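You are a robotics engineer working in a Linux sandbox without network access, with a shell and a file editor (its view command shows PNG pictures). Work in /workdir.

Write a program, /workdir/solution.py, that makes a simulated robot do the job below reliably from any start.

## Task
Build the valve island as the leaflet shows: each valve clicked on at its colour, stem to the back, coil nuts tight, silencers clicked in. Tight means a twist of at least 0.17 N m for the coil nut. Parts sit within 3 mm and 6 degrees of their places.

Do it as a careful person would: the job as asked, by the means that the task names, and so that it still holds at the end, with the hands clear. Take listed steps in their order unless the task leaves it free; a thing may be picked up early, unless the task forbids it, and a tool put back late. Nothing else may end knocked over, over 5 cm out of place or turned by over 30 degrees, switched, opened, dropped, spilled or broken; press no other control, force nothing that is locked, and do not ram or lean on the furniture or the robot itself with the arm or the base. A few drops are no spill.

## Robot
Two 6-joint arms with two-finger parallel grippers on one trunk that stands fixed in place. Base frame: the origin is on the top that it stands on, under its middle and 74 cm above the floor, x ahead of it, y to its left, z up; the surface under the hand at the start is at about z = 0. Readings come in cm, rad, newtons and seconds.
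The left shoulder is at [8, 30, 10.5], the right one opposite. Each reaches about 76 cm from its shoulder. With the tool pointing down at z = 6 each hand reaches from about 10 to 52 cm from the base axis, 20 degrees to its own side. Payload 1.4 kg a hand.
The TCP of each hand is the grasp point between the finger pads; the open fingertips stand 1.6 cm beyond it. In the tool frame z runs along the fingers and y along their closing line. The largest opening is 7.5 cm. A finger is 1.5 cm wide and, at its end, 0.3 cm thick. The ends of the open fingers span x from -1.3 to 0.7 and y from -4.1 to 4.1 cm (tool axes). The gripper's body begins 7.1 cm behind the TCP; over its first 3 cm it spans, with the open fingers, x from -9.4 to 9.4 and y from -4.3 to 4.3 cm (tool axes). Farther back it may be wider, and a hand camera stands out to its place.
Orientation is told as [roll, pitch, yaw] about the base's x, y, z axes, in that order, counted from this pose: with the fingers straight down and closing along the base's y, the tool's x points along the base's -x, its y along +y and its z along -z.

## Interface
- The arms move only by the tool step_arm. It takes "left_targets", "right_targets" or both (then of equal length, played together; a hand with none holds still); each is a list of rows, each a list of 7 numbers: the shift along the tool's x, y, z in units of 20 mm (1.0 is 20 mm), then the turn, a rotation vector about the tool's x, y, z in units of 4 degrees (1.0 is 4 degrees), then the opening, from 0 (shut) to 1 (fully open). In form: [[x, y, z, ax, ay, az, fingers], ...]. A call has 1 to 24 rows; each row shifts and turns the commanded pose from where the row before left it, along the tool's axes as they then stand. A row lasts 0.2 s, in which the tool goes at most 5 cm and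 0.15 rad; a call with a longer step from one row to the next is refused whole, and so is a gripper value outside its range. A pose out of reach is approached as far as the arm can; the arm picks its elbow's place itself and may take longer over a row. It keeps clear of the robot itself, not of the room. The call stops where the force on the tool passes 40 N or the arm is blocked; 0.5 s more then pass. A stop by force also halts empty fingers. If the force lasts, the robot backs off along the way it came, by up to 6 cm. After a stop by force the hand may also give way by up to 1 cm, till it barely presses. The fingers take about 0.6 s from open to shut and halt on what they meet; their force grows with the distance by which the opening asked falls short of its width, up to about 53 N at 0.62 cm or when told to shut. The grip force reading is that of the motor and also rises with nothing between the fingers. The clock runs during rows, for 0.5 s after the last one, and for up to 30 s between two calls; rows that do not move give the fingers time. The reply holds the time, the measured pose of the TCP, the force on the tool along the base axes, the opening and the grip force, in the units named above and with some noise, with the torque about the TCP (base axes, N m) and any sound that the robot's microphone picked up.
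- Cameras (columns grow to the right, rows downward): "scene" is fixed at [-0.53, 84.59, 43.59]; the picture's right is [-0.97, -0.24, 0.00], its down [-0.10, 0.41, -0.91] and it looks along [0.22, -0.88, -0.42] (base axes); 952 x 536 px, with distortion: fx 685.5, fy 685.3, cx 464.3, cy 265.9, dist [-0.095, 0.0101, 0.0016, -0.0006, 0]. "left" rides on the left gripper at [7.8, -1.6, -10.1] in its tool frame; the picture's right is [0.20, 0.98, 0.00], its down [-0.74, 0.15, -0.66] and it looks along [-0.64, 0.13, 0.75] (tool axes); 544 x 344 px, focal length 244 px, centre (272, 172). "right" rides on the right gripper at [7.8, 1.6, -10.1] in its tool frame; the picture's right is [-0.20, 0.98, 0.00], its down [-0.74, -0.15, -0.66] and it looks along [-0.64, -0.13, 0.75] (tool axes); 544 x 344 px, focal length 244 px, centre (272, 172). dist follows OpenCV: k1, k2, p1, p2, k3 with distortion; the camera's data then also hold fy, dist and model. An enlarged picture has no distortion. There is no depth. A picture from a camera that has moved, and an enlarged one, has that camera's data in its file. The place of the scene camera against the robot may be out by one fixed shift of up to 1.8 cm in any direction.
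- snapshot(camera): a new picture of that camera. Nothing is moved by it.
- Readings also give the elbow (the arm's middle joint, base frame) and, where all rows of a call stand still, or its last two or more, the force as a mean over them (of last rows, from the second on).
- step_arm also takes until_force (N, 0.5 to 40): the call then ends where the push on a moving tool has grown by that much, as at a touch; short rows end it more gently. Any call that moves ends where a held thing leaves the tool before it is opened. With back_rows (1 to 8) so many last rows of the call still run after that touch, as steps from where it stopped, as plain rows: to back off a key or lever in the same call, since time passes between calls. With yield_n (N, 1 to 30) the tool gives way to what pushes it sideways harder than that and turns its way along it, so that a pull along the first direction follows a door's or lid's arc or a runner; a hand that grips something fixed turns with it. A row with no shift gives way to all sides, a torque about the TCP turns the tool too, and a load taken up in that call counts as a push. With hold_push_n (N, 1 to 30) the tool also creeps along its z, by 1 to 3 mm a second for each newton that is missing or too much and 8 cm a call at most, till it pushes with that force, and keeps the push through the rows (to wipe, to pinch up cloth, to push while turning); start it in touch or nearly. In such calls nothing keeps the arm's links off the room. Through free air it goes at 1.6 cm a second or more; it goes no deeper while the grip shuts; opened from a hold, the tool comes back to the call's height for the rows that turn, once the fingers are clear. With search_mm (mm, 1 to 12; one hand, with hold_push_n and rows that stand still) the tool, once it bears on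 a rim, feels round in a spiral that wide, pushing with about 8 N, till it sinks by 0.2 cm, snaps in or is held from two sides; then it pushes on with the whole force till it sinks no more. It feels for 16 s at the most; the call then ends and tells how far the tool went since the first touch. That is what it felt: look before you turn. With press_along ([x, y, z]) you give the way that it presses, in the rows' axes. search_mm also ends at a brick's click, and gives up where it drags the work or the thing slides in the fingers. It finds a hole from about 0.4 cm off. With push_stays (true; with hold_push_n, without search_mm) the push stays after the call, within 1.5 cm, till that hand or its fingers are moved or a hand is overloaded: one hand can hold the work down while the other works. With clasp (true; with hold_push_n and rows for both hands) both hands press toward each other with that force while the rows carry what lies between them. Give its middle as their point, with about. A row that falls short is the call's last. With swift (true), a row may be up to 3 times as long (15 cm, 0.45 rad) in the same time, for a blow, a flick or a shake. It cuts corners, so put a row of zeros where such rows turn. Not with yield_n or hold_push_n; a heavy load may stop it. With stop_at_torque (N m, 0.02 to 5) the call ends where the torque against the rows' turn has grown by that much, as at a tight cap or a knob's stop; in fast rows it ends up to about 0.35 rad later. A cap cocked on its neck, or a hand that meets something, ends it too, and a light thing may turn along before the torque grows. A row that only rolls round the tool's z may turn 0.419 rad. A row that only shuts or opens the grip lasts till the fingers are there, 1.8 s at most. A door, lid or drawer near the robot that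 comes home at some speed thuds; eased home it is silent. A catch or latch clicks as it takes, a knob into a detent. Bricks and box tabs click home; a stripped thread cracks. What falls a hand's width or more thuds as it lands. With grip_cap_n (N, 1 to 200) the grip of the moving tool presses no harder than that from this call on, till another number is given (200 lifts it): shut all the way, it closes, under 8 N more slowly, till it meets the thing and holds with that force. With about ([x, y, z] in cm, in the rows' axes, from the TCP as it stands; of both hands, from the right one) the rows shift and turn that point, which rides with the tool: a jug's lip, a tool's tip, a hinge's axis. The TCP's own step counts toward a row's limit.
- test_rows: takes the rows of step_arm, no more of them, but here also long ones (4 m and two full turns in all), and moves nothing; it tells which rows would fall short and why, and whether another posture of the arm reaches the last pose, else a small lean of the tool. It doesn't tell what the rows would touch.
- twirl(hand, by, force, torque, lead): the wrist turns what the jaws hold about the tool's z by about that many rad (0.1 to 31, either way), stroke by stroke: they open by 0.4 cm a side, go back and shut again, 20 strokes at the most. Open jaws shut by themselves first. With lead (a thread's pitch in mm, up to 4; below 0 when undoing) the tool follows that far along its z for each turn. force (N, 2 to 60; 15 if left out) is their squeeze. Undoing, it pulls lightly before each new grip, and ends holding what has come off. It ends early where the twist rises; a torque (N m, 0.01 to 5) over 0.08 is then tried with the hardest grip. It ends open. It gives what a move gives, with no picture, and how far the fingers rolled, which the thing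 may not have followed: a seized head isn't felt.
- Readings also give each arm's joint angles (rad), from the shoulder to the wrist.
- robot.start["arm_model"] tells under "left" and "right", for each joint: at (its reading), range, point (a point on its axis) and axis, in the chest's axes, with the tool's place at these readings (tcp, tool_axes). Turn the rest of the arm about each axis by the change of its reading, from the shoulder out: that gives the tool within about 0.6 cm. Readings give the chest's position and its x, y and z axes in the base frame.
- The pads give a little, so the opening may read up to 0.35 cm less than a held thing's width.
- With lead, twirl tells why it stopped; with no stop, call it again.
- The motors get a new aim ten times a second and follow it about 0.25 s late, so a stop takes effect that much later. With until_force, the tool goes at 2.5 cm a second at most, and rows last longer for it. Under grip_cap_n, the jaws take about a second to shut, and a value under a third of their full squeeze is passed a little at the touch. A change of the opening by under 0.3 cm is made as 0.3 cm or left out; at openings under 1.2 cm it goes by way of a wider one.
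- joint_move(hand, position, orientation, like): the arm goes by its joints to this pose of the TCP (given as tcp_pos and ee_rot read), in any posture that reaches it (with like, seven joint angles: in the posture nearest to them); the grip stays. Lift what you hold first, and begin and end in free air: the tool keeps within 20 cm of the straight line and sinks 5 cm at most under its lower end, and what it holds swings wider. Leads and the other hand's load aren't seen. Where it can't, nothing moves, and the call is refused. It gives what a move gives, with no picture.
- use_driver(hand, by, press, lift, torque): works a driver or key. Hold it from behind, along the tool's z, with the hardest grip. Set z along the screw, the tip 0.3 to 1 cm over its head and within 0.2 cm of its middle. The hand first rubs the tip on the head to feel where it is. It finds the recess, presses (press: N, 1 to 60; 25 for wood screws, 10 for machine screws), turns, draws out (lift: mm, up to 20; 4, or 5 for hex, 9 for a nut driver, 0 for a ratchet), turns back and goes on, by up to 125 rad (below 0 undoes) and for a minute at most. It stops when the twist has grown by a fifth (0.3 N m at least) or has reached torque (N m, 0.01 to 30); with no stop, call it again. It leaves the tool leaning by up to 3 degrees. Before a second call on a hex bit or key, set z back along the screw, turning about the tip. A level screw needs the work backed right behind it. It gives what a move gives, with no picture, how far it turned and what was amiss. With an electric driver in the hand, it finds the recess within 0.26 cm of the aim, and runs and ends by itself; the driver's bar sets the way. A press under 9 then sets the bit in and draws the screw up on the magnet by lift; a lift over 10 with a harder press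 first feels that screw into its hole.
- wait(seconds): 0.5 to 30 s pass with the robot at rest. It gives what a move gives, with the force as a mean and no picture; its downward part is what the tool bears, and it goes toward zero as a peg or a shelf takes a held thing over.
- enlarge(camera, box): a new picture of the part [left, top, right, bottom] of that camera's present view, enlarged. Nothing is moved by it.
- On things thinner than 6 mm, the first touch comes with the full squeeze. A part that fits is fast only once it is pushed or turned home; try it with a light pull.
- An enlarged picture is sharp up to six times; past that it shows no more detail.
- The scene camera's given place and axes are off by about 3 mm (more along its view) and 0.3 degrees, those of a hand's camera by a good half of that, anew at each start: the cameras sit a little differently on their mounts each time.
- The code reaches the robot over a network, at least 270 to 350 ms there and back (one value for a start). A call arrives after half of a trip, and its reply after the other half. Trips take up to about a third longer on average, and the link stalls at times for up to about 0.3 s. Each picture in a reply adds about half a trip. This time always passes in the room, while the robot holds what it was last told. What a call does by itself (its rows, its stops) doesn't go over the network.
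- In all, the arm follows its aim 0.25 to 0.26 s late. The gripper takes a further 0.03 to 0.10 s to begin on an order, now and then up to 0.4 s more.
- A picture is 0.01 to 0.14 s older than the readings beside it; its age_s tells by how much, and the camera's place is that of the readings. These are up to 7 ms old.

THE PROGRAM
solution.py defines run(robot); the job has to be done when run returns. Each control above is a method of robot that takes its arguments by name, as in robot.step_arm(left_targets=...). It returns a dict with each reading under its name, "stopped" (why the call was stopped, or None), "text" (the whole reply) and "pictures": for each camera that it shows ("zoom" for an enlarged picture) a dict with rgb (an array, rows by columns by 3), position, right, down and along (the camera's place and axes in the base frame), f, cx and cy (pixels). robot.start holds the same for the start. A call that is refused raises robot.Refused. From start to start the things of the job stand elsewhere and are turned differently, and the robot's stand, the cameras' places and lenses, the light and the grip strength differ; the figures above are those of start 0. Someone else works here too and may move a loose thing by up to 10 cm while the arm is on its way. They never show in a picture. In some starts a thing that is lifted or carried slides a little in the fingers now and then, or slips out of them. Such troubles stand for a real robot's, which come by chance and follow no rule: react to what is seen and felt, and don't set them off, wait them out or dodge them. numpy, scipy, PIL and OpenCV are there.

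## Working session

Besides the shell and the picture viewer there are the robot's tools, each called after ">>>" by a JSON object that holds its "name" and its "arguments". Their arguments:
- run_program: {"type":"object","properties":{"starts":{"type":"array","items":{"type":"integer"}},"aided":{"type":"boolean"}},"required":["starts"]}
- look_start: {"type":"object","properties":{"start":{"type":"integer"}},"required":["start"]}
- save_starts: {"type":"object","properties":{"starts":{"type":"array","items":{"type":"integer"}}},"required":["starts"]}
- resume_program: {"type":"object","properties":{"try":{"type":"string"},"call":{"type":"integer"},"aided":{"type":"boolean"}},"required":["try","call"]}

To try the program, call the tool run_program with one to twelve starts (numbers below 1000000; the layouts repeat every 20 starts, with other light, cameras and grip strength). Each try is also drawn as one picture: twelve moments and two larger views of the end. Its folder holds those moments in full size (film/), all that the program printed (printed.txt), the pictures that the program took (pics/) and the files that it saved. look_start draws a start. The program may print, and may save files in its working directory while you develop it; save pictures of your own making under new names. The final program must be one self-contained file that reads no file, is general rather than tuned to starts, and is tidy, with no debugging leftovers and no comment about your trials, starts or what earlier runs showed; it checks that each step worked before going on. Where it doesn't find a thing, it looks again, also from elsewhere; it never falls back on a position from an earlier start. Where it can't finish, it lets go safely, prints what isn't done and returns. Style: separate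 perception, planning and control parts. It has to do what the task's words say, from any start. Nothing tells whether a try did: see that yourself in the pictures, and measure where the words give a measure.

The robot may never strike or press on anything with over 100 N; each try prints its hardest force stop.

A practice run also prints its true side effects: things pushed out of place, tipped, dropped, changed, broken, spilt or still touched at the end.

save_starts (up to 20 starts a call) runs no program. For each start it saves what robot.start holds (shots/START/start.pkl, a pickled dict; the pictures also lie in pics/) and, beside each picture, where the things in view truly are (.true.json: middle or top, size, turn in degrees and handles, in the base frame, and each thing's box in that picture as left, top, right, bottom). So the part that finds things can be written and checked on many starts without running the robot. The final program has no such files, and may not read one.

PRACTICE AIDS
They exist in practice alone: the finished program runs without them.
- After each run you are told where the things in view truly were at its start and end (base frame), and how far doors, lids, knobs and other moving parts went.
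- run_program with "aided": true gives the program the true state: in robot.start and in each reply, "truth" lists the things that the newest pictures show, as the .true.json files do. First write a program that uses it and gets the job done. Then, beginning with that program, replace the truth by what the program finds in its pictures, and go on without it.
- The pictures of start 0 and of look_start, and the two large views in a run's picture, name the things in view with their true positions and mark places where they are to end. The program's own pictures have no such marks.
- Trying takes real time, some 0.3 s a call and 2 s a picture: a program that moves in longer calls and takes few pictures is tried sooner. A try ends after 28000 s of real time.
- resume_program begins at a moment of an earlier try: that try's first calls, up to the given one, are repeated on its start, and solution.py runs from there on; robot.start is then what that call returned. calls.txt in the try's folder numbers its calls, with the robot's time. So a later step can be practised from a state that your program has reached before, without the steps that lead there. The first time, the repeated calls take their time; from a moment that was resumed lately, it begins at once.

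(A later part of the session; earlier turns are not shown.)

View /workdir/v/a.png

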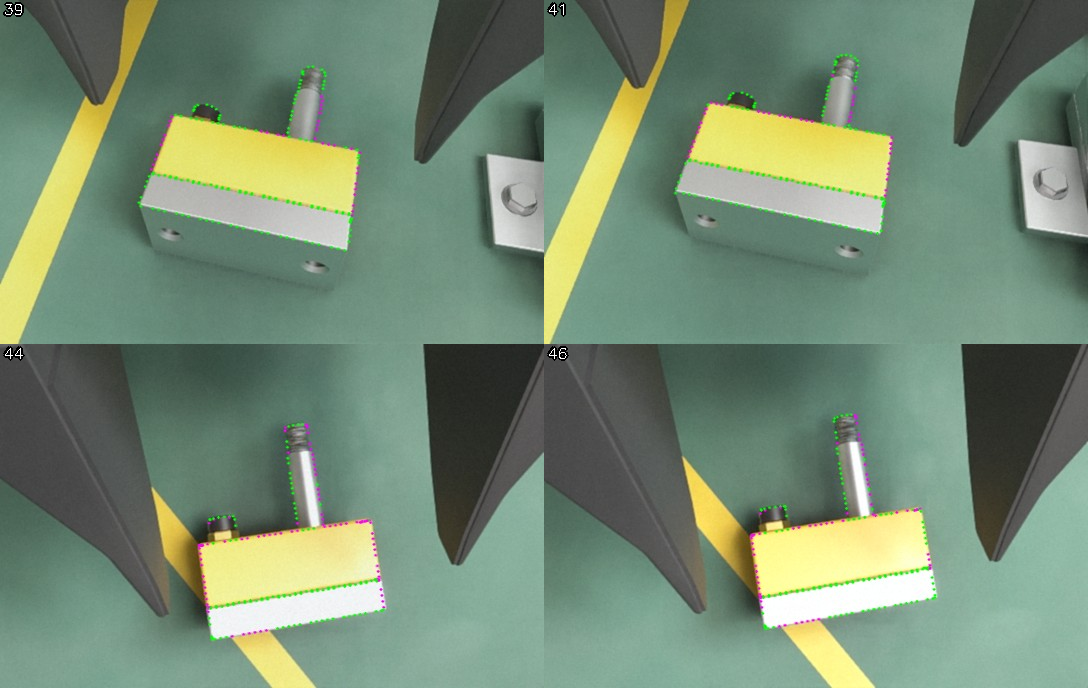

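```bash
cd /workdir; ls; wc -l src/*; cat dev/build.sh; cat src/a_geometry.py src/b_models.py
```

```text
__pycache__
dev
layouts.txt
pics
runs
shots
solution.py
src
start0
v
   296 src/a_geometry.py
   146 src/b_models.py
   242 src/c_vision.py
   211 src/d_detect.py
   284 src/e_scene.py
   179 src/f_kinematics.py
   436 src/g_planning.py
   188 src/h_control.py
   268 src/i_skills.py
   332 src/j_fitting.py
   113 src/k_job.py
  2695 total
#!/bin/bash
# build.sh: final program.  build.sh extra...: development program with logging and extras
cd /workdir
if [ $# -eq 0 ]; then cat src/[a-z]_*.py | grep -v '#dev$' > solution.py; else cat src/[a-z]_*.py "$@" > solution.py; fi
python -m py_compile solution.py
"""Builds the valve island: gaskets, valves, coils, coil nuts and silencers, in the leaflet's order.

The file has these parts: geometry, models of the things, perception, the arms' kinematics,
planning, control and the job itself. Lengths are in cm, angles in rad; a pose is a 4 x 4 matrix.
"""
import collections
import contextlib
import functools
import itertools
import math
import re

import cv2
import numpy as np
from scipy import ndimage
from scipy.spatial import ConvexHull

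# ======================================================================================
# Geometry
# ======================================================================================

X, Y, Z = np.eye(3)
CROSS = np.vstack([np.eye(3), -np.eye(3)])
DEG = math.pi / 180
SHINY = {"metal": ("mirror", "deck"), "black plastic": ("black", "sheen")}


def unit(v):
    return v / (np.linalg.norm(v) + 1e-12)


def wrap(angle):
    return (angle + math.pi) % (2 * math.pi) - math.pi


def rotation(vector):
    return cv2.Rodrigues(np.array(vector, float))[0]


def rotvec(R):
    axis = np.array([R[2, 1] - R[1, 2], R[0, 2] - R[2, 0], R[1, 0] - R[0, 1]]) / 2
    sine, cosine = np.linalg.norm(axis), (R[0, 0] + R[1, 1] + R[2, 2] - 1) / 2
    if cosine < -0.999:
        return cv2.Rodrigues(np.ascontiguousarray(R))[0].ravel()
    return axis * (math.atan2(sine, cosine) / sine if sine > 1e-9 else 1.0)


def aligning(a, b):
    """The least rotation that takes direction a to direction b."""
    axis = np.cross(a, b)
    return rotation(unit(axis) * math.atan2(np.linalg.norm(axis), a @ b))


def angle_between(a, b):
    return math.atan2(np.linalg.norm(np.cross(a, b)), a @ b)


def frame(p=(0, 0, 0), R=None):
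    T = np.eye(4)
    T[:3, 3] = p
    if R is not None:
        T[:3, :3] = R
    return T


def turned(vector):
    return frame(R=rotation(vector))


def shifted(T, shift):
    return frame(T[:3, 3] + shift, T[:3, :3])


def inverse(T):
    return frame(-T[:3, :3].T @ T[:3, 3], T[:3, :3].T)


def moved(T, points):
    return np.asarray(points) @ T[:3, :3].T + T[:3, 3]


def from_step(step):
    """A pose from three shifts and a rotation vector."""
    return frame(step[:3], rotation(step[3:]))


def to_step(T):
    return np.r_[T[:3, 3], rotvec(T[:3, :3])]


def between(A, B, share):
    turn = rotvec(A[:3, :3].T @ B[:3, :3])
    return frame(A[:3, 3] + share * (B[:3, 3] - A[:3, 3]), A[:3, :3] @ rotation(share * turn))


def separation(A, B):
    """Distance and angle between two poses."""
    step = to_step(inverse(A) @ B)
    return np.linalg.norm(step[:3]), np.linalg.norm(step[3:])


def skew(v):
    return np.array([[0, -v[2], v[1]], [v[2], 0, -v[0]], [-v[1], v[0], 0]])


def adjoint(T):
    """Carries a small step from the frame T to its parent frame."""
    R = T[:3, :3]
    return np.block([[R, skew(T[:3, 3]) @ R], [np.zeros((3, 3)), R]])


def spread(shift, turn):
    """A covariance of small steps from its standard deviations."""
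    return np.diag(np.r_[np.broadcast_to(shift, 3), np.broadcast_to(turn, 3)] ** 2.0)


class Solid:
    """A convex solid: what lies behind all its planes and, with a radius, within it of its axis."""

    def __init__(self, material, planes, corners, lines=(), axis=None, rims=(), weight=1.0):
        self.material, self.weight = material, weight
        self.planes = np.array(planes, float)
        self.corners = np.array(corners, float)
        self.lines, self.axis, self.rims = lines, axis, rims
        self.middle = (self.corners.min(0) + self.corners.max(0)) / 2
        self.reach = np.linalg.norm(self.corners - self.middle, axis=1).max()
        self.side_material = material

    def placed(self, T):
        """The same solid at a pose."""
        normals = self.planes[:, :3] @ T[:3, :3].T
        axis = self.axis and (moved(T, self.axis[0]), T[:3, :3] @ self.axis[1], self.axis[2])
        solid = Solid(self.material, np.c_[normals, self.planes[:, 3] + normals @ T[:3, 3]], moved(T, self.corners),
                      [moved(T, line) for line in self.lines], axis, self.rims, self.weight)
        solid.side_material = self.side_material
        return solid

    def hit(self, origin, rays):
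        """Depth and face at which the rays enter; the depth is infinite for a miss."""
        slope = rays @ self.planes[:, :3].T
        slope[np.abs(slope) < 1e-9] = 1e-9
        depth = (self.planes[:, 3] - self.planes[:, :3] @ origin) / slope
        enter = np.where(slope < 0, depth, -np.inf)
        near, face = enter.max(1), enter.argmax(1)
        far = np.where(slope > 0, depth, np.inf).min(1)
        if self.axis is not None:
            foot, along, radius = self.axis
            offset = origin - foot
            offset = offset - (offset @ along) * along
            across = rays - np.outer(rays @ along, along)
            a, b = (across ** 2).sum(1) + 1e-12, across @ offset
            root = b * b - a * (offset @ offset - radius ** 2)
            half = np.sqrt(np.maximum(root, 0))
            side = np.where(root > 0, (-b - half) / a, np.inf)
            face = np.where(side > near, len(self.planes), face)
            near, far = np.maximum(near, side), np.minimum(far, (-b + half) / a)
        return np.where((near < far) & (near > 0), near, np.inf), face

    def face(self, number, R):
        """What a face looks like when the solid is turned by R: shiny ones mirror the mat, or from above the light."""
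        if number == len(self.planes):
            return self.side_material
        if self.material in SHINY:
            return SHINY[self.material][int(R[2] @ self.planes[number, :3] > 0.5)]
        return self.material

    def distance(self, points):
        """Distance of points from the solid, below zero inside it."""
        beyond = points @ self.planes[:, :3].T - self.planes[:, 3]
        if self.axis is not None:
            foot, along, radius = self.axis
            offset = points - foot
            beyond = np.c_[beyond, np.linalg.norm(offset - np.outer(offset @ along, along), axis=1) - radius]
        if beyond.shape[1] not in (3, 6):
            return beyond.max(1)
        return np.linalg.norm(np.maximum(beyond, 0), axis=1) + np.minimum(beyond.max(1), 0)

    def outline(self, eye, spacing):
        """Points on the edges that an eye may see, with their tangents."""
        points, tangents, lines = [np.zeros((0, 3))], [np.zeros((0, 3))], list(self.lines)
        if self.axis is not None:
            foot, along, radius = self.axis
            toward = eye - foot - ((eye - foot) @ along) * along
            u = unit(toward)
            v = np.cross(along, u)
            count = max(12, int(2 * math.pi * radius / spacing))
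            angle = (np.arange(count)[:, None] + 0.5) * 2 * math.pi / count
            for height in self.rims:
                points.append(foot + height * along + radius * (np.cos(angle) * u + np.sin(angle) * v))
                tangents.append(np.cos(angle) * v - np.sin(angle) * u)
            length = self.planes[0, 3] + self.planes[1, 3]
            cosine = radius / (np.linalg.norm(toward) + 1e-9)
            if length > 0.2 and cosine < 1:
                for sign in (1, -1):
                    side = foot + radius * (cosine * u + sign * math.sqrt(1 - cosine ** 2) * v)
                    lines.append((side, side + length * along))
        for a, b in lines:
            count = max(1, int(np.linalg.norm(b - a) / spacing))
            points.append(a + (np.arange(count)[:, None] + 0.5) / count * (b - a))
            tangents.append(np.tile(unit(b - a), (count, 1)))
        return np.vstack(points), np.vstack(tangents)

    def skin(self, spacing):
        """Points spread over the solid's surface."""
        hull = ConvexHull(self.corners, qhull_options="QJ")
        points = []
        for a, b, c in self.corners[hull.simplices]:
            n = int(max(np.linalg.norm(b - a), np.linalg.norm(c - a), np.linalg.norm(c - b)) / spacing * 2) + 1
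            points += [a + (b - a) * i / n + (c - a) * j / n for i in range(n + 1) for j in range(n + 1 - i)]
        points = np.vstack([self.corners[::1 if self.axis is None else 2], points])
        return points[np.sort(np.unique(np.round(points / spacing), axis=0, return_index=True)[1])]


def box(material, x, y, z, bevel=0.0, weight=1.0):
    """A box from its extents; a bevel draws its edges in."""
    low, high = np.array([x, y, z], float).T
    planes = [np.r_[s * a, s * (high if s > 0 else low) @ a] for a in (Z, X, Y) for s in (1, -1)]
    corners = np.array(list(itertools.product(x, y, z)), float)
    inner = corners - 0.4 * bevel * np.sign(corners - (low + high) / 2)
    lines = [(inner[i], inner[j]) for i, j in itertools.combinations(range(8), 2)
             if (i ^ j) in (1, 2, 4) and np.linalg.norm(inner[i] - inner[j]) > 0.05]
    flat = int(np.argmin(high - low))
    if (high - low)[flat] < 0.05:
        lines = [(a, b) for a, b in lines if a[flat] > (low + high)[flat] / 2]
    return Solid(material, planes, corners, lines, weight=weight)


def cylinder(material, foot, radius, length, along=Z, rims=(0, 1), weight=1.0, side=None):
    foot, along = np.array(foot, float), np.array(along, float)
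    u = unit(np.cross(along, (0.3, 0.5, 0.8)))
    ring = [radius * (math.cos(a) * u + math.sin(a) * np.cross(along, u)) for a in np.arange(16) * math.pi / 8]
    planes = [np.r_[along, along @ foot + length], np.r_[-along, -along @ foot]]
    corners = np.vstack([foot + ring, foot + length * along + ring])
    solid = Solid(material, planes, corners, axis=(foot, along, radius),
                  rims=[length * r for r in rims], weight=weight)
    solid.side_material = side or material
    return solid


def disc(material, middle, radius, along=Z, weight=1.0):
    """A round mark or the mouth of a hole on a face."""
    return cylinder(material, middle, radius, 0.004, along, rims=(1,), weight=weight)


def polytope(material, corners, lines=()):
    corners = np.array(corners, float)
    planes = np.unique(np.round(ConvexHull(corners).equations, 5), axis=0) * (1, 1, 1, -1)
    return Solid(material, planes, corners, [(corners[i], corners[j]) for i, j in lines])


class Shape:
    """A rigid thing made of solids; marks show in pictures but take up no room."""

    def __init__(self, solids, marks=()):
        self.solids, self.marks = list(solids), list(marks)
        self.visible = self.solids + self.marks
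        self.corners = np.vstack([s.corners for s in self.solids])
        self.low, self.high = self.corners.min(0), self.corners.max(0)
        self.middle = (self.low + self.high) / 2
        self.reach = np.linalg.norm(self.corners - self.middle, axis=1).max()

    def skin(self):
        return np.vstack([self.corners[::2]] + [s.skin(1.0) for s in self.solids])

    def distance(self, points):
        return np.min([s.distance(points) for s in self.solids], axis=0)

    def joined(self, other, T):
        """This shape with another fixed to it at a pose."""
        return Shape(self.solids + [s.placed(T) for s in other.solids], self.marks + [s.placed(T) for s in other.marks])


def cast(bodies, origin, rays):
    """What unit rays meet first among (shape, pose) bodies: depth, body, solid and face numbers."""
    depth = np.full(len(rays), np.inf)
    what = np.full((len(rays), 3), -1)
    for b, (shape, pose) in enumerate(bodies):
        start, local = moved(inverse(pose), origin), rays @ pose[:3, :3]
        for s, solid in enumerate(shape.visible):
            offset = solid.middle - start
            close = np.flatnonzero(offset @ offset - (local @ offset) ** 2 < solid.reach ** 2)
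            if len(close):
                found, face = solid.hit(start, local[close])
                nearer = found < depth[close]
                index = close[nearer]
                depth[index], what[index, 0], what[index, 1], what[index, 2] = found[nearer], b, s, face[nearer]
    return depth, what


def materials(bodies, what):
    """The material of each face that cast has met."""
    _, first, index = np.unique((what + 1) @ (65536, 256, 1), return_index=True, return_inverse=True)
    names = ["none" if body < 0 else bodies[body][0].visible[solid].face(face, bodies[body][1][:3, :3])
             for body, solid, face in what[first]]
    return np.array(names, str)[index]


# ======================================================================================
# Models of the things. Each has its origin at the middle of its foot, z up and x to the back.
# ======================================================================================

COLOURS = ("red", "yellow", "blue")
STATIONS = (5.8, 0.0, -5.8)
PORTS = (10.85, -10.85)
DECK = 2.6
PIN_PITCH, PIN_HEIGHT = 2.1, 1.2
GASKET_HEIGHT = 0.4
VALVE_HEIGHT, STEM_X, STEM_TOP = 3.0, 1.0, 6.7
VALVE_TOP = DECK + GASKET_HEIGHT + VALVE_HEIGHT
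COIL_HEIGHT, NUT_HEIGHT = 2.8, 1.3
SPIGOT, SILENCER_HEIGHT = 1.4, 5.0
POSTS, POST_TOP = (6.0, 0.0, -6.0), 1.4
SOCKETS, SOCKET_FLOOR = (-12.0, -17.0), 0.4
LEAFLET_SLOPE = 1.9
FINGER_TIP, FULL_OPENING = 1.6, 7.5


def manifold_shape(colours):
    solids = [box("metal", (-3.6, 3.6), (-12.4, 12.4), (0, DECK)),
              box("metal", (-1.6, 1.6), (-14.4, 14.4), (0, 0.4), weight=0),
              cylinder("any", (-3.6, PORTS[0], 1.5), 0.8, 2.0, -X, weight=0)]
    solids += [cylinder("steel", (0, y, 0.4), 0.6, 0.6, weight=0) for y in (13.5, -13.5)]
    marks = [disc("any", (0, y, DECK), 0.65) for y in PORTS]
    for y, colour in zip(STATIONS, colours):
        solids += [cylinder("steel", (x, y, DECK), 0.25, PIN_HEIGHT, weight=0) for x in (-PIN_PITCH, PIN_PITCH)]
        marks += [disc("any", (x, y, DECK), 0.3) for x in (-1, 0, 1)]
        marks += [box(colour, (-3.61, -3.0), (y - 1.5, y + 1.5), (1.1, DECK + 0.01))]
    return Shape(solids, marks)


def valve_shape(colour):
    solids = [box(colour, (-2.8, 2.8), (-1.6, 1.6), (1.0, VALVE_HEIGHT), bevel=0.05),
              box("metal", (-2.8, 2.8), (-1.6, 1.6), (0, 1.0), bevel=0.05),
              cylinder("steel", (STEM_X, 0, VALVE_HEIGHT), 0.45, 2.7, rims=()),
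              cylinder("steel", (STEM_X, 0, STEM_TOP - 1), 0.4, 1, rims=(0.97,))]
    for y in (0.8, -0.8):
        solids += [cylinder("any", (-2.0, y, VALVE_HEIGHT), 0.48, 0.35, weight=0),
                   cylinder("any", (-2.0, y, VALVE_HEIGHT + 0.35), 0.42, 0.43, side="black", rims=(1,))]
    return Shape(solids)


def finger_shape(sign):
    """A finger in the tool's frame, with its pad at y = 0."""
    tip = [(x, sign * y, z) for x, y, z in (
        (0.6, 0, 1.6), (0.6, 0.25, 1.6), (-0.7, 0, 1.6), (-0.7, 0.25, 1.6),
        (0.65, 0, -0.7), (0.65, 0.75, -0.7), (-2.7, 0, -0.7), (-2.7, 0.75, -0.7))]
    blade = tip[4:] + [(x, sign * y, z) for x, y, z in (
        (0.7, 0.3, -6.0), (0.7, 2.3, -6.0), (-5.6, 0.3, -4.0), (-5.6, 1.7, -4.0), (-6, 0.3, -6.0), (-6, 2.3, -6.0))]
    root = [(x, sign * y, z) for y in (0.3, 2.3) for x, z in (
        (0.7, -6.0), (0.7, -7.2), (-5.6, -4.0), (-9.4, -5.6), (-9.4, -7.2))]
    return Shape([polytope("finger", corners) for corners in (tip, blade, root)])


TABLE = Shape([box("mat", (-30, 90), (-120, 120), (-5, 0), weight=0)])
TRUNK = Shape([cylinder("any", (0, 0, 0), 5.2, 7), cylinder("any", (0, 0, 0), 3.7, 60, unit(Z - 0.25 * X))])
ARM_BASE = Shape([box("any", (-3.5, 3.5), (-10.3, 10.3), (0, 8.3))])
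RACK = Shape([box("white", (-2.4, 2.4), (-9.5, 9.5), (0, 0.6)), box("white", (-2.4, 2.4), (-19.5, -9.5), (0, 1.8))]
             + [box("white", (-1.8, 1.8), (y - 0.8, y + 0.8), (0.6, POST_TOP), weight=0) for y in POSTS],
             [disc("any", (0, y, 1.8), 0.6) for y in SOCKETS])
FINGERS = {sign: finger_shape(sign) for sign in (1, -1)}
PALM = Shape([box("finger", (-9.4, 0.8), (-4.3, 4.3), (-9.4, -6.4)),
              box("finger", (-9.3, -7.0), (-2.0, 2.0), (-11.4, -9.4)),
              cylinder("finger", (-4.4, 0, -21), 3.0, 11.6)])


def hand_bodies(tool, width):
    return [(PALM, tool)] + [(FINGERS[s], tool @ frame(Y * s * width / 2)) for s in (1, -1)]


def spins(count):
    return np.array([turned(Z * 2 * math.pi * k / count) for k in range(count)])


# Where a part belongs on the manifold: x and z, how far above that it first meets its guides, from how far above
# it is let go, the most that the tool may lean, and the push in N that takes it home.
Seat = collections.namedtuple("Seat", "x z entry drop tilt push")

# Where a part can be gripped: point, closing axis, width, how far the fingertips may pass the point, how far they
# may be off to a side, and what it costs to choose this.
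Pinch = collections.namedtuple("Pinch", "point axis width depths aside cost")


class Kind:
    """A sort of part.

    ways: the turns after which it can rest, each with the yaw after which it looks the same again
    usual: how many of these ways occur unless it has fallen
    alike: the turns about its own z that change nothing
    stored: its height above the table where the rack holds it
    """

    def __init__(self, name, colour, shape, ways, usual, alike, pinches, seat, stored=None):
        self.name, self.colour, self.shape, self.usual, self.stored = name, colour, shape, usual, stored
        self.alike, self.pinches, self.seat = spins(alike), pinches, seat
        self.round = alike > 4
        self.body = shape.solids[0].middle
        self.rests = [(self._resting(turn), period) for turn, period in ways]

    def seated(self, y, above=0.0):
        """Its pose on the manifold at a station or port."""
        return frame((self.seat.x, y, self.seat.z + above))

    def _resting(self, turn):
        R = rotation(turn)
        return frame(np.r_[-(R @ self.body)[:2], -(self.shape.corners @ R.T)[:, 2].min()], R)


FULL, HALF, QUARTER, UPRIGHT = 2 * math.pi, math.pi, math.pi / 2, np.zeros(3)
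GASKET = Kind("gasket", "black",
              Shape([box("black", (-2.8, 2.8), (-1.5, 1.5), (0, GASKET_HEIGHT))],
                    [disc("any", (x, 0, GASKET_HEIGHT), 0.3, weight=0.3) for x in (-PIN_PITCH, -1, 0, 1, PIN_PITCH)]),
              [(UPRIGHT, HALF)], 1, 2,
              [Pinch((0, 0, 0.2), Y, 3.0, (0.1, 0.3, 0.5), 0, 0), Pinch((0, 0, 0.2), X, 5.6, (0.1, 0.3, 0.5), 0, 2.5)],
              Seat(0, DECK, PIN_HEIGHT, 0.7, 0.45, 0), stored=POST_TOP)
VALVES = {colour: Kind(colour + " valve", colour, valve_shape(colour),
                       [(UPRIGHT, FULL), (X * QUARTER, FULL), (-X * QUARTER, FULL), (Y * QUARTER, FULL), (-Y * QUARTER, FULL)],
                       3, 1, [Pinch((0, 0, 1.6), Y, 3.2, (0.6, 1.1), 0, 0), Pinch((0, 0, 1.5), X, 5.6, (0.2, 0.6, 1.1), 0.7, 0.3)],
                       Seat(0, DECK + GASKET_HEIGHT, PIN_HEIGHT - GASKET_HEIGHT, 0, 0.3, 33))
          for colour in COLOURS}
COIL = Kind("coil", "black",
            Shape([box("black plastic", (-1.4, 1.4), (-1.4, 1.4), (0, COIL_HEIGHT))],
                  [disc("hole", (0, 0, COIL_HEIGHT), 0.56, weight=0.4), disc("hole", (0, 0, 0), 0.56, -Z, weight=0.4),
                   box("any", (-1.41, 1.41), (-1.1, 1.1), (0.95, 1.85), weight=0),
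                   box("any", (-1.1, 1.1), (-1.41, 1.41), (0.95, 1.85), weight=0)]),
            [(UPRIGHT, QUARTER), (X * QUARTER, HALF)], 1, 1,
            [Pinch((0, 0, 1.4), axis, 2.8, (0.3, 0.9), 0.6, 0) for axis in (X, Y)],
            Seat(STEM_X, VALVE_TOP, STEM_TOP - VALVE_HEIGHT, 0, 0.3, 0))
NUT = Kind("coil nut", "brass",
           Shape([cylinder("polished brass", (0, 0, 0.1), 1.22, NUT_HEIGHT - 0.2, side="knurl", rims=(0,)),
                  cylinder("polished brass", (0, 0, 0), 1.125, NUT_HEIGHT, rims=(1,))],
                 [disc("any", (0, 0, NUT_HEIGHT), 0.48)]),
           [(UPRIGHT, 0), (X * QUARTER, HALF)], 1, 24, [Pinch((0, 0, 0.65), Y, 2.4, (0.1, 0.35), 0, 0)],
           Seat(STEM_X, VALVE_TOP + COIL_HEIGHT, STEM_TOP - VALVE_HEIGHT - COIL_HEIGHT, 0, 0.15, 22))
SILENCER = Kind("silencer", "orange",
                Shape([cylinder("sinter", (0, 0, SPIGOT + 0.57), 0.9, SILENCER_HEIGHT - SPIGOT - 0.77),
                       cylinder("sinter", (0, 0, SILENCER_HEIGHT - 0.2), 0.7, 0.199, rims=(1,), weight=0.5),
                       cylinder("black", (0, 0, SPIGOT), 0.95, 0.57, rims=(0,)), cylinder("black", (0, 0, 0), 0.5, SPIGOT)]),
                [(UPRIGHT, 0), (Y * QUARTER, FULL), (Y * HALF, 0)], 2, 36,
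                [Pinch((0, 0, 3.5), Y, 1.8, (0.5, 1.1), 0, 0), Pinch((0, 0, 2.5), Z, 5.0, (0.2, 0.6), 0.4, 0.3)],
                Seat(0, DECK - SPIGOT, SPIGOT, 0, 0.95, 33), stored=SOCKET_FLOOR)
NEEDED = {GASKET: 3, **{kind: 1 for kind in VALVES.values()}, COIL: 3, NUT: 3, SILENCER: 2}
```

```bash
cd /workdir; cat src/c_vision.py
```

```text
# ======================================================================================
# Perception: pictures, colours, and fitting a model to a picture
# ======================================================================================

MAT_TINT = np.exp([-0.30, 0.0, -0.12])


def ramp(value, zero, one):
    return np.clip((value - zero) / (one - zero), 0, 1)


class Colours:
    """How well colours, scaled so that the mat has brightness 1, agree with each material."""

    HUES = {"red": (1, 12), "orange": (37, 5), "brass": (50, 13), "yellow": (47, 8),
            "blue": (214, 16), "mat": (153, 18)}

    def __init__(self, rgb):
        hsv = cv2.cvtColor(np.ascontiguousarray(rgb, np.float32), cv2.COLOR_RGB2HSV)
        self.hue, self.value = hsv[..., 0], hsv[..., 2]
        self.chroma = hsv[..., 1] * self.value / (self.value + 0.06)

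    def like(self, material):
        if material in self.HUES:
            hue, width = self.HUES[material]
            off = np.abs((self.hue - hue + 180) % 360 - 180)
            vivid = ramp(self.chroma, 0.08, 0.18) if material == "mat" else ramp(self.chroma, 0.1, 0.4)
            return ramp(off, 2 * width, width) * vivid
        if material == "polished brass":
            return np.maximum(self.like("brass"), self.like("glare"))
        if material == "sinter":
            return np.maximum(self.like("orange"), self.like("brass") * ramp(self.value, 1.1, 0.8))
        if material == "glare":
            return ramp(self.value, 1.3, 1.6) * ramp(self.chroma, 0.4, 0.3)
        if material == "hole":
            return ramp(self.value, 1.2, 0.7)
        if material in ("black", "finger"):
            return ramp(self.value, 1.1, 0.55) * ramp(self.chroma * self.value, 0.2, 0.09)
        if material == "sheen":
            return np.maximum(self.like("black"), ramp(self.value, 1.9, 1.4) * ramp(self.chroma, 0.22, 0.15))
        if material == "knurl":
            return np.maximum(ramp(np.abs(self.hue - 65), 50, 30), ramp(self.value, 0.5, 0.25))
        if material == "steel":
            return 1 - 0.6 * self.like("mat")
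        if material in ("deck", "white"):
            return ramp(self.value, 0.45, 0.8) * ramp(self.chroma, 0.22, 0.12)
        return np.ones_like(self.value)


class View:
    """A picture with its lens; the camera's pose is kept apart from it."""

    def __init__(self, picture, balance=None):
        self.f, self.centre = picture["f"], np.array([picture["cx"], picture["cy"]])
        rgb = picture["rgb"].astype(np.float32)
        overexposed = (rgb[..., 0] > 248) & (rgb[..., 2] < 0.7 * rgb[..., 1])
        rgb[overexposed, 0] = np.maximum(rgb[overexposed, 0], rgb[overexposed, 1] / 0.87)
        self.size = np.array(rgb.shape[1::-1])
        self.balance = self._mat_colour(rgb, balance)
        self.rgb = rgb / self.balance

    @staticmethod
    def _mat_colour(rgb, fallback):
        pixels = rgb[::4, ::4].reshape(-1, 3)
        log = np.log(pixels + 1)
        a, b = log[:, 0] - log[:, 1], log[:, 1] - log[:, 2]
        mat = pixels[(a < -0.18) & (a > -0.5) & (b > -0.03) & (b < 0.25) & (pixels[:, 1] > 40)]
        if len(mat) < 0.04 * len(pixels):
            return np.full(3, 115, np.float32) if fallback is None else fallback
        tint = np.median(mat / mat[:, 1:2], axis=0) / MAT_TINT
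        return (tint * np.percentile(mat[:, 1], 65)).astype(np.float32)

    def project(self, points):
        return self.centre + self.f * points[..., :2] / np.maximum(points[..., 2:], 1e-3)

    def rays(self, pixels):
        rays = np.c_[(np.atleast_2d(pixels) - self.centre) / self.f, np.ones(len(np.atleast_2d(pixels)))]
        return rays / np.linalg.norm(rays, axis=1, keepdims=True)

    def inside(self, pixels, margin=0):
        return ((pixels > margin) & (pixels < self.size - margin)).all(-1)

    def sample(self, pixels, image=None):
        grid = (pixels - 0.5).astype(np.float32)
        return cv2.remap(self.rgb if image is None else image, grid[..., 0], grid[..., 1],
                         cv2.INTER_LINEAR, borderMode=cv2.BORDER_REPLICATE)


class Edges:
    """A model's edges in one view, and how well the picture supports them at each sideways offset."""

    SIDE = 2

    def __init__(self, view, camera, shape, pose, scene, search, count):
        self.view, self.camera = view, camera
        self._choose(shape, pose, [(shape, pose)] + list(scene), count)
        if len(self.points):
            self._measure(int(np.clip(search, 3, 40)))

    def _choose(self, shape, pose, bodies, count):
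        view, local = self.view, inverse(self.camera) @ pose
        eye = inverse(local)[:3, 3]
        spacing = 5 * np.linalg.norm(eye - shape.middle) / view.f
        parts = [(*s.outline(eye, spacing), s.weight) for s in shape.visible if s.weight]
        points, tangents = np.vstack([p[0] for p in parts]), np.vstack([p[1] for p in parts])
        weights = np.concatenate([np.full(len(p[0]), p[2]) for p in parts])
        seen = moved(local, points)
        pixels = view.project(seen)
        along = view.project(seen + 0.01 * tangents @ local[:3, :3].T) - pixels
        normals = along[:, ::-1] * (1, -1) / (np.linalg.norm(along, axis=1, keepdims=True) + 1e-9)
        aslant = np.linalg.norm(np.cross(tangents @ local[:3, :3].T, seen), axis=1) / np.linalg.norm(seen, axis=1)
        keep = np.flatnonzero(view.inside(pixels, 4) & (seen[:, 2] > 2))
        if len(keep) > 3 * count:
            keep = keep[np.linspace(0, len(keep) - 1, 3 * count).astype(int)]
        points, weights, seen, pixels, normals = (a[keep] for a in (points, weights, seen, pixels, normals))
        distance, slack = np.linalg.norm(seen, axis=1), 0.7 / np.maximum(aslant[keep], 0.4)
        gap = np.maximum(1.5, 0.06 * view.f / distance)[:, None] * normals
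        probes = np.vstack([pixels + k * gap for k in (-1, 1, -2.5, 2.5)])
        depth, what = cast(bodies, self.camera[:3, 3], view.rays(probes) @ self.camera[:3, :3].T)
        depth, what = depth.reshape(4, -1) - distance, what.reshape(4, -1, 3)
        own = what[..., 0] == 0
        hidden = np.where(own, depth < -slack, depth < -0.25)
        touching = own[:2] & (np.abs(depth[:2]) < slack)
        good = touching.any(0) & ~hidden[:2].any(0) & ~(hidden[2:] & ~own[2:]).any(0) & (what[0] != what[1]).any(1)
        good = np.flatnonzero(good)
        sides = np.c_[materials(bodies, what[0, good]), materials(bodies, what[1, good])]
        faint = np.isin(sides, ("mirror", "mat")).all(1)
        keep, sides = good[~faint], sides[~faint]
        self.points, self.pixels, self.normals, self.sides = points[keep], pixels[keep], normals[keep], sides
        self.weights = weights[keep] * np.where(sides[:, 0] == sides[:, 1], 0.5, 1.0)

    def _measure(self, search):
        self.search, k = search, self.SIDE
        offsets = np.arange(-search - k, search + k + 1)
        line = self.pixels[:, None] + offsets[:, None] * self.normals[:, None]
        along = self.normals[:, None, ::-1] * (1, -1)
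        rgb = np.mean([self.view.sample(line + t * along) for t in (-1.5, 0, 1.5)], axis=0)
        step = rgb[:, k + 1:1 - k] - rgb[:, k - 1:-1 - k]
        grey = step.mean(2, keepdims=True)
        change = np.sqrt(grey[..., 0] ** 2 + 2 * ((step - grey) ** 2).sum(2))
        contrast = change / (rgb[:, k:-k].mean(2) + 0.4)
        colours = Colours(rgb)
        first, second = np.ones((2, *rgb.shape[:2]), np.float32)
        for material in np.unique(self.sides):
            like = colours.like(material)
            for side, store in enumerate((first, second)):
                rows = self.sides[:, side] == material
                store[rows] = like[rows]
        right_way = (0.1 + 0.9 * first[:, :-2 * k]) * (0.1 + 0.9 * second[:, 2 * k:])
        wrong_way = (0.1 + 0.9 * first[:, 2 * k:]) * (0.1 + 0.9 * second[:, :-2 * k])
        agreement = np.sqrt(right_way) * np.minimum(1, right_way / wrong_way)
        before, here, after = change[:, :-2], change[:, 1:-1], change[:, 2:]
        peak = np.pad((here >= before) & (here > after), ((0, 0), (1, 1)))
        fraction = np.pad(0.5 * (after - before) / (2 * here - before - after + 1e-9), ((0, 0), (1, 1)))
        self.offsets = np.arange(-search, search + 1) + np.where(peak, fraction, 0)
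        self.scores = peak * agreement * contrast ** 2 / (contrast ** 2 + 0.07 ** 2) * self.view.inside(line[:, k:-k], 2)

    def linearised(self, pose):
        """Each edge point's sideways offset at a pose, and its change with a small step of the pose."""
        local = inverse(self.camera) @ pose
        seen = moved(local, self.points)
        slope = np.c_[self.normals, -(self.normals * seen[:, :2]).sum(1) / seen[:, 2]] * self.view.f / seen[:, 2:]
        slope = slope @ local[:3, :3]
        return ((self.view.project(seen) - self.pixels) * self.normals).sum(1), np.c_[slope, np.cross(self.points, slope)]

    def support(self, offsets, blur):
        """Summed support of rows of offsets."""
        smooth = cv2.GaussianBlur(self.scores.astype(np.float32), (2 * int(3 * blur) + 1, 1), blur,
                                  borderType=cv2.BORDER_CONSTANT)
        smooth = np.pad(np.minimum(smooth * blur * 2.5, 1), ((0, 0), (1, 1))) * self.weights[:, None]
        index = np.clip(np.rint(offsets).astype(np.int32) + self.search + 1, 0, 2 * self.search + 2)
        return smooth[np.arange(len(smooth)), index].sum(-1)

    def nearest(self, offsets, blur):
        """The best picture edge near each offset: the way to it and its worth."""
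        miss = self.offsets - offsets[:, None]
        worth = self.scores * np.exp(-0.5 * (miss / blur) ** 2)
        rows, best = np.arange(len(worth)), worth.argmax(1)
        return miss[rows, best], worth[rows, best]


class Fit:
    """A fitted pose, the covariance of a small step from it, and the share of its edges that were found."""

    def __init__(self, pose, covariance, quality=0.0, count=0, edges=None):
        self.pose, self.covariance, self.quality, self.count, self.edges = pose, covariance, quality, count, edges
        self.share = 0.0


def best_step(edges, pose, covariance, random):
    """Searches the likely steps from a pose for the one that the picture supports best."""
    offsets, slope = edges.linearised(pose)
    information = np.linalg.inv(covariance)
    reach = np.sqrt(np.mean(np.sum(slope @ covariance * slope, axis=1)))
    steps = random.multivariate_normal(np.zeros(6), covariance, 1200, method="cholesky")
    steps[0] = 0
    blur = max(1.0, reach / 3)
    while True:
        worth = edges.support(offsets + steps @ slope.T, blur) - 0.004 * edges.weights.sum() * np.sum(
            steps @ information * steps, axis=1)
        elite = steps[np.argsort(-worth)[:12]]
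        if blur <= 1.0:
            return elite[0]
        local = np.linalg.inv(information + slope.T @ slope / (len(slope) * 0.4 * blur ** 2))
        steps = np.repeat(elite, 40, axis=0) + random.multivariate_normal(np.zeros(6), local, 480, method="cholesky")
        steps[::40] = elite
        blur = max(1.0, blur / 1.5)


def fit_model(view, camera, shape, expected, covariance, scene, start=None, count=300):
    """Fits a shape's pose to a view, given where it is expected and the other bodies in the scene."""
    random = np.random.default_rng(0)
    information = np.linalg.inv(covariance)
    pose, open_range = expected if start is None else start, covariance
    result = Fit(expected, covariance)
    for attempt in range(3):
        local = inverse(camera) @ pose
        pixel = np.linalg.norm(moved(local, shape.middle)) / view.f
        reach = math.sqrt(open_range.diagonal()[:3].max() + open_range.diagonal()[3:].max() * shape.reach ** 2) / pixel
        edges = Edges(view, camera, shape, pose, scene, 2.2 * reach + 3, count)
        if len(edges.points) < 12:
            return result
        before = pose
        if attempt < 2:
            pose = pose @ from_step(best_step(edges, pose, open_range, random))
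        for blur in (2.0, 1.5, 1.2, 1.0, 1.0):
            offsets, slope = edges.linearised(pose)
            miss, worth = edges.nearest(offsets, blur)
            weight = worth * edges.weights / (0.6 ** 2 + (0.015 / pixel) ** 2) / max(1, len(miss) / 40)
            normal = information + slope.T @ (slope * weight[:, None])
            pull = slope.T @ (weight * miss) + information @ to_step(inverse(pose) @ expected)
            pose = pose @ from_step(np.linalg.solve(normal, pull))
        offsets, slope = edges.linearised(pose)
        worth = edges.nearest(offsets, max(1.2, 0.04 / pixel))[1]
        result = Fit(pose, np.linalg.inv(normal), worth @ edges.weights / edges.weights.sum(), len(worth), edges)
        change = np.abs(offsets - edges.linearised(before)[0]).mean()
        if change < 1.0:
            break
        open_range = np.linalg.inv(information + slope.T @ slope / (len(slope) * (0.3 * change + 1) ** 2))
    return result
```

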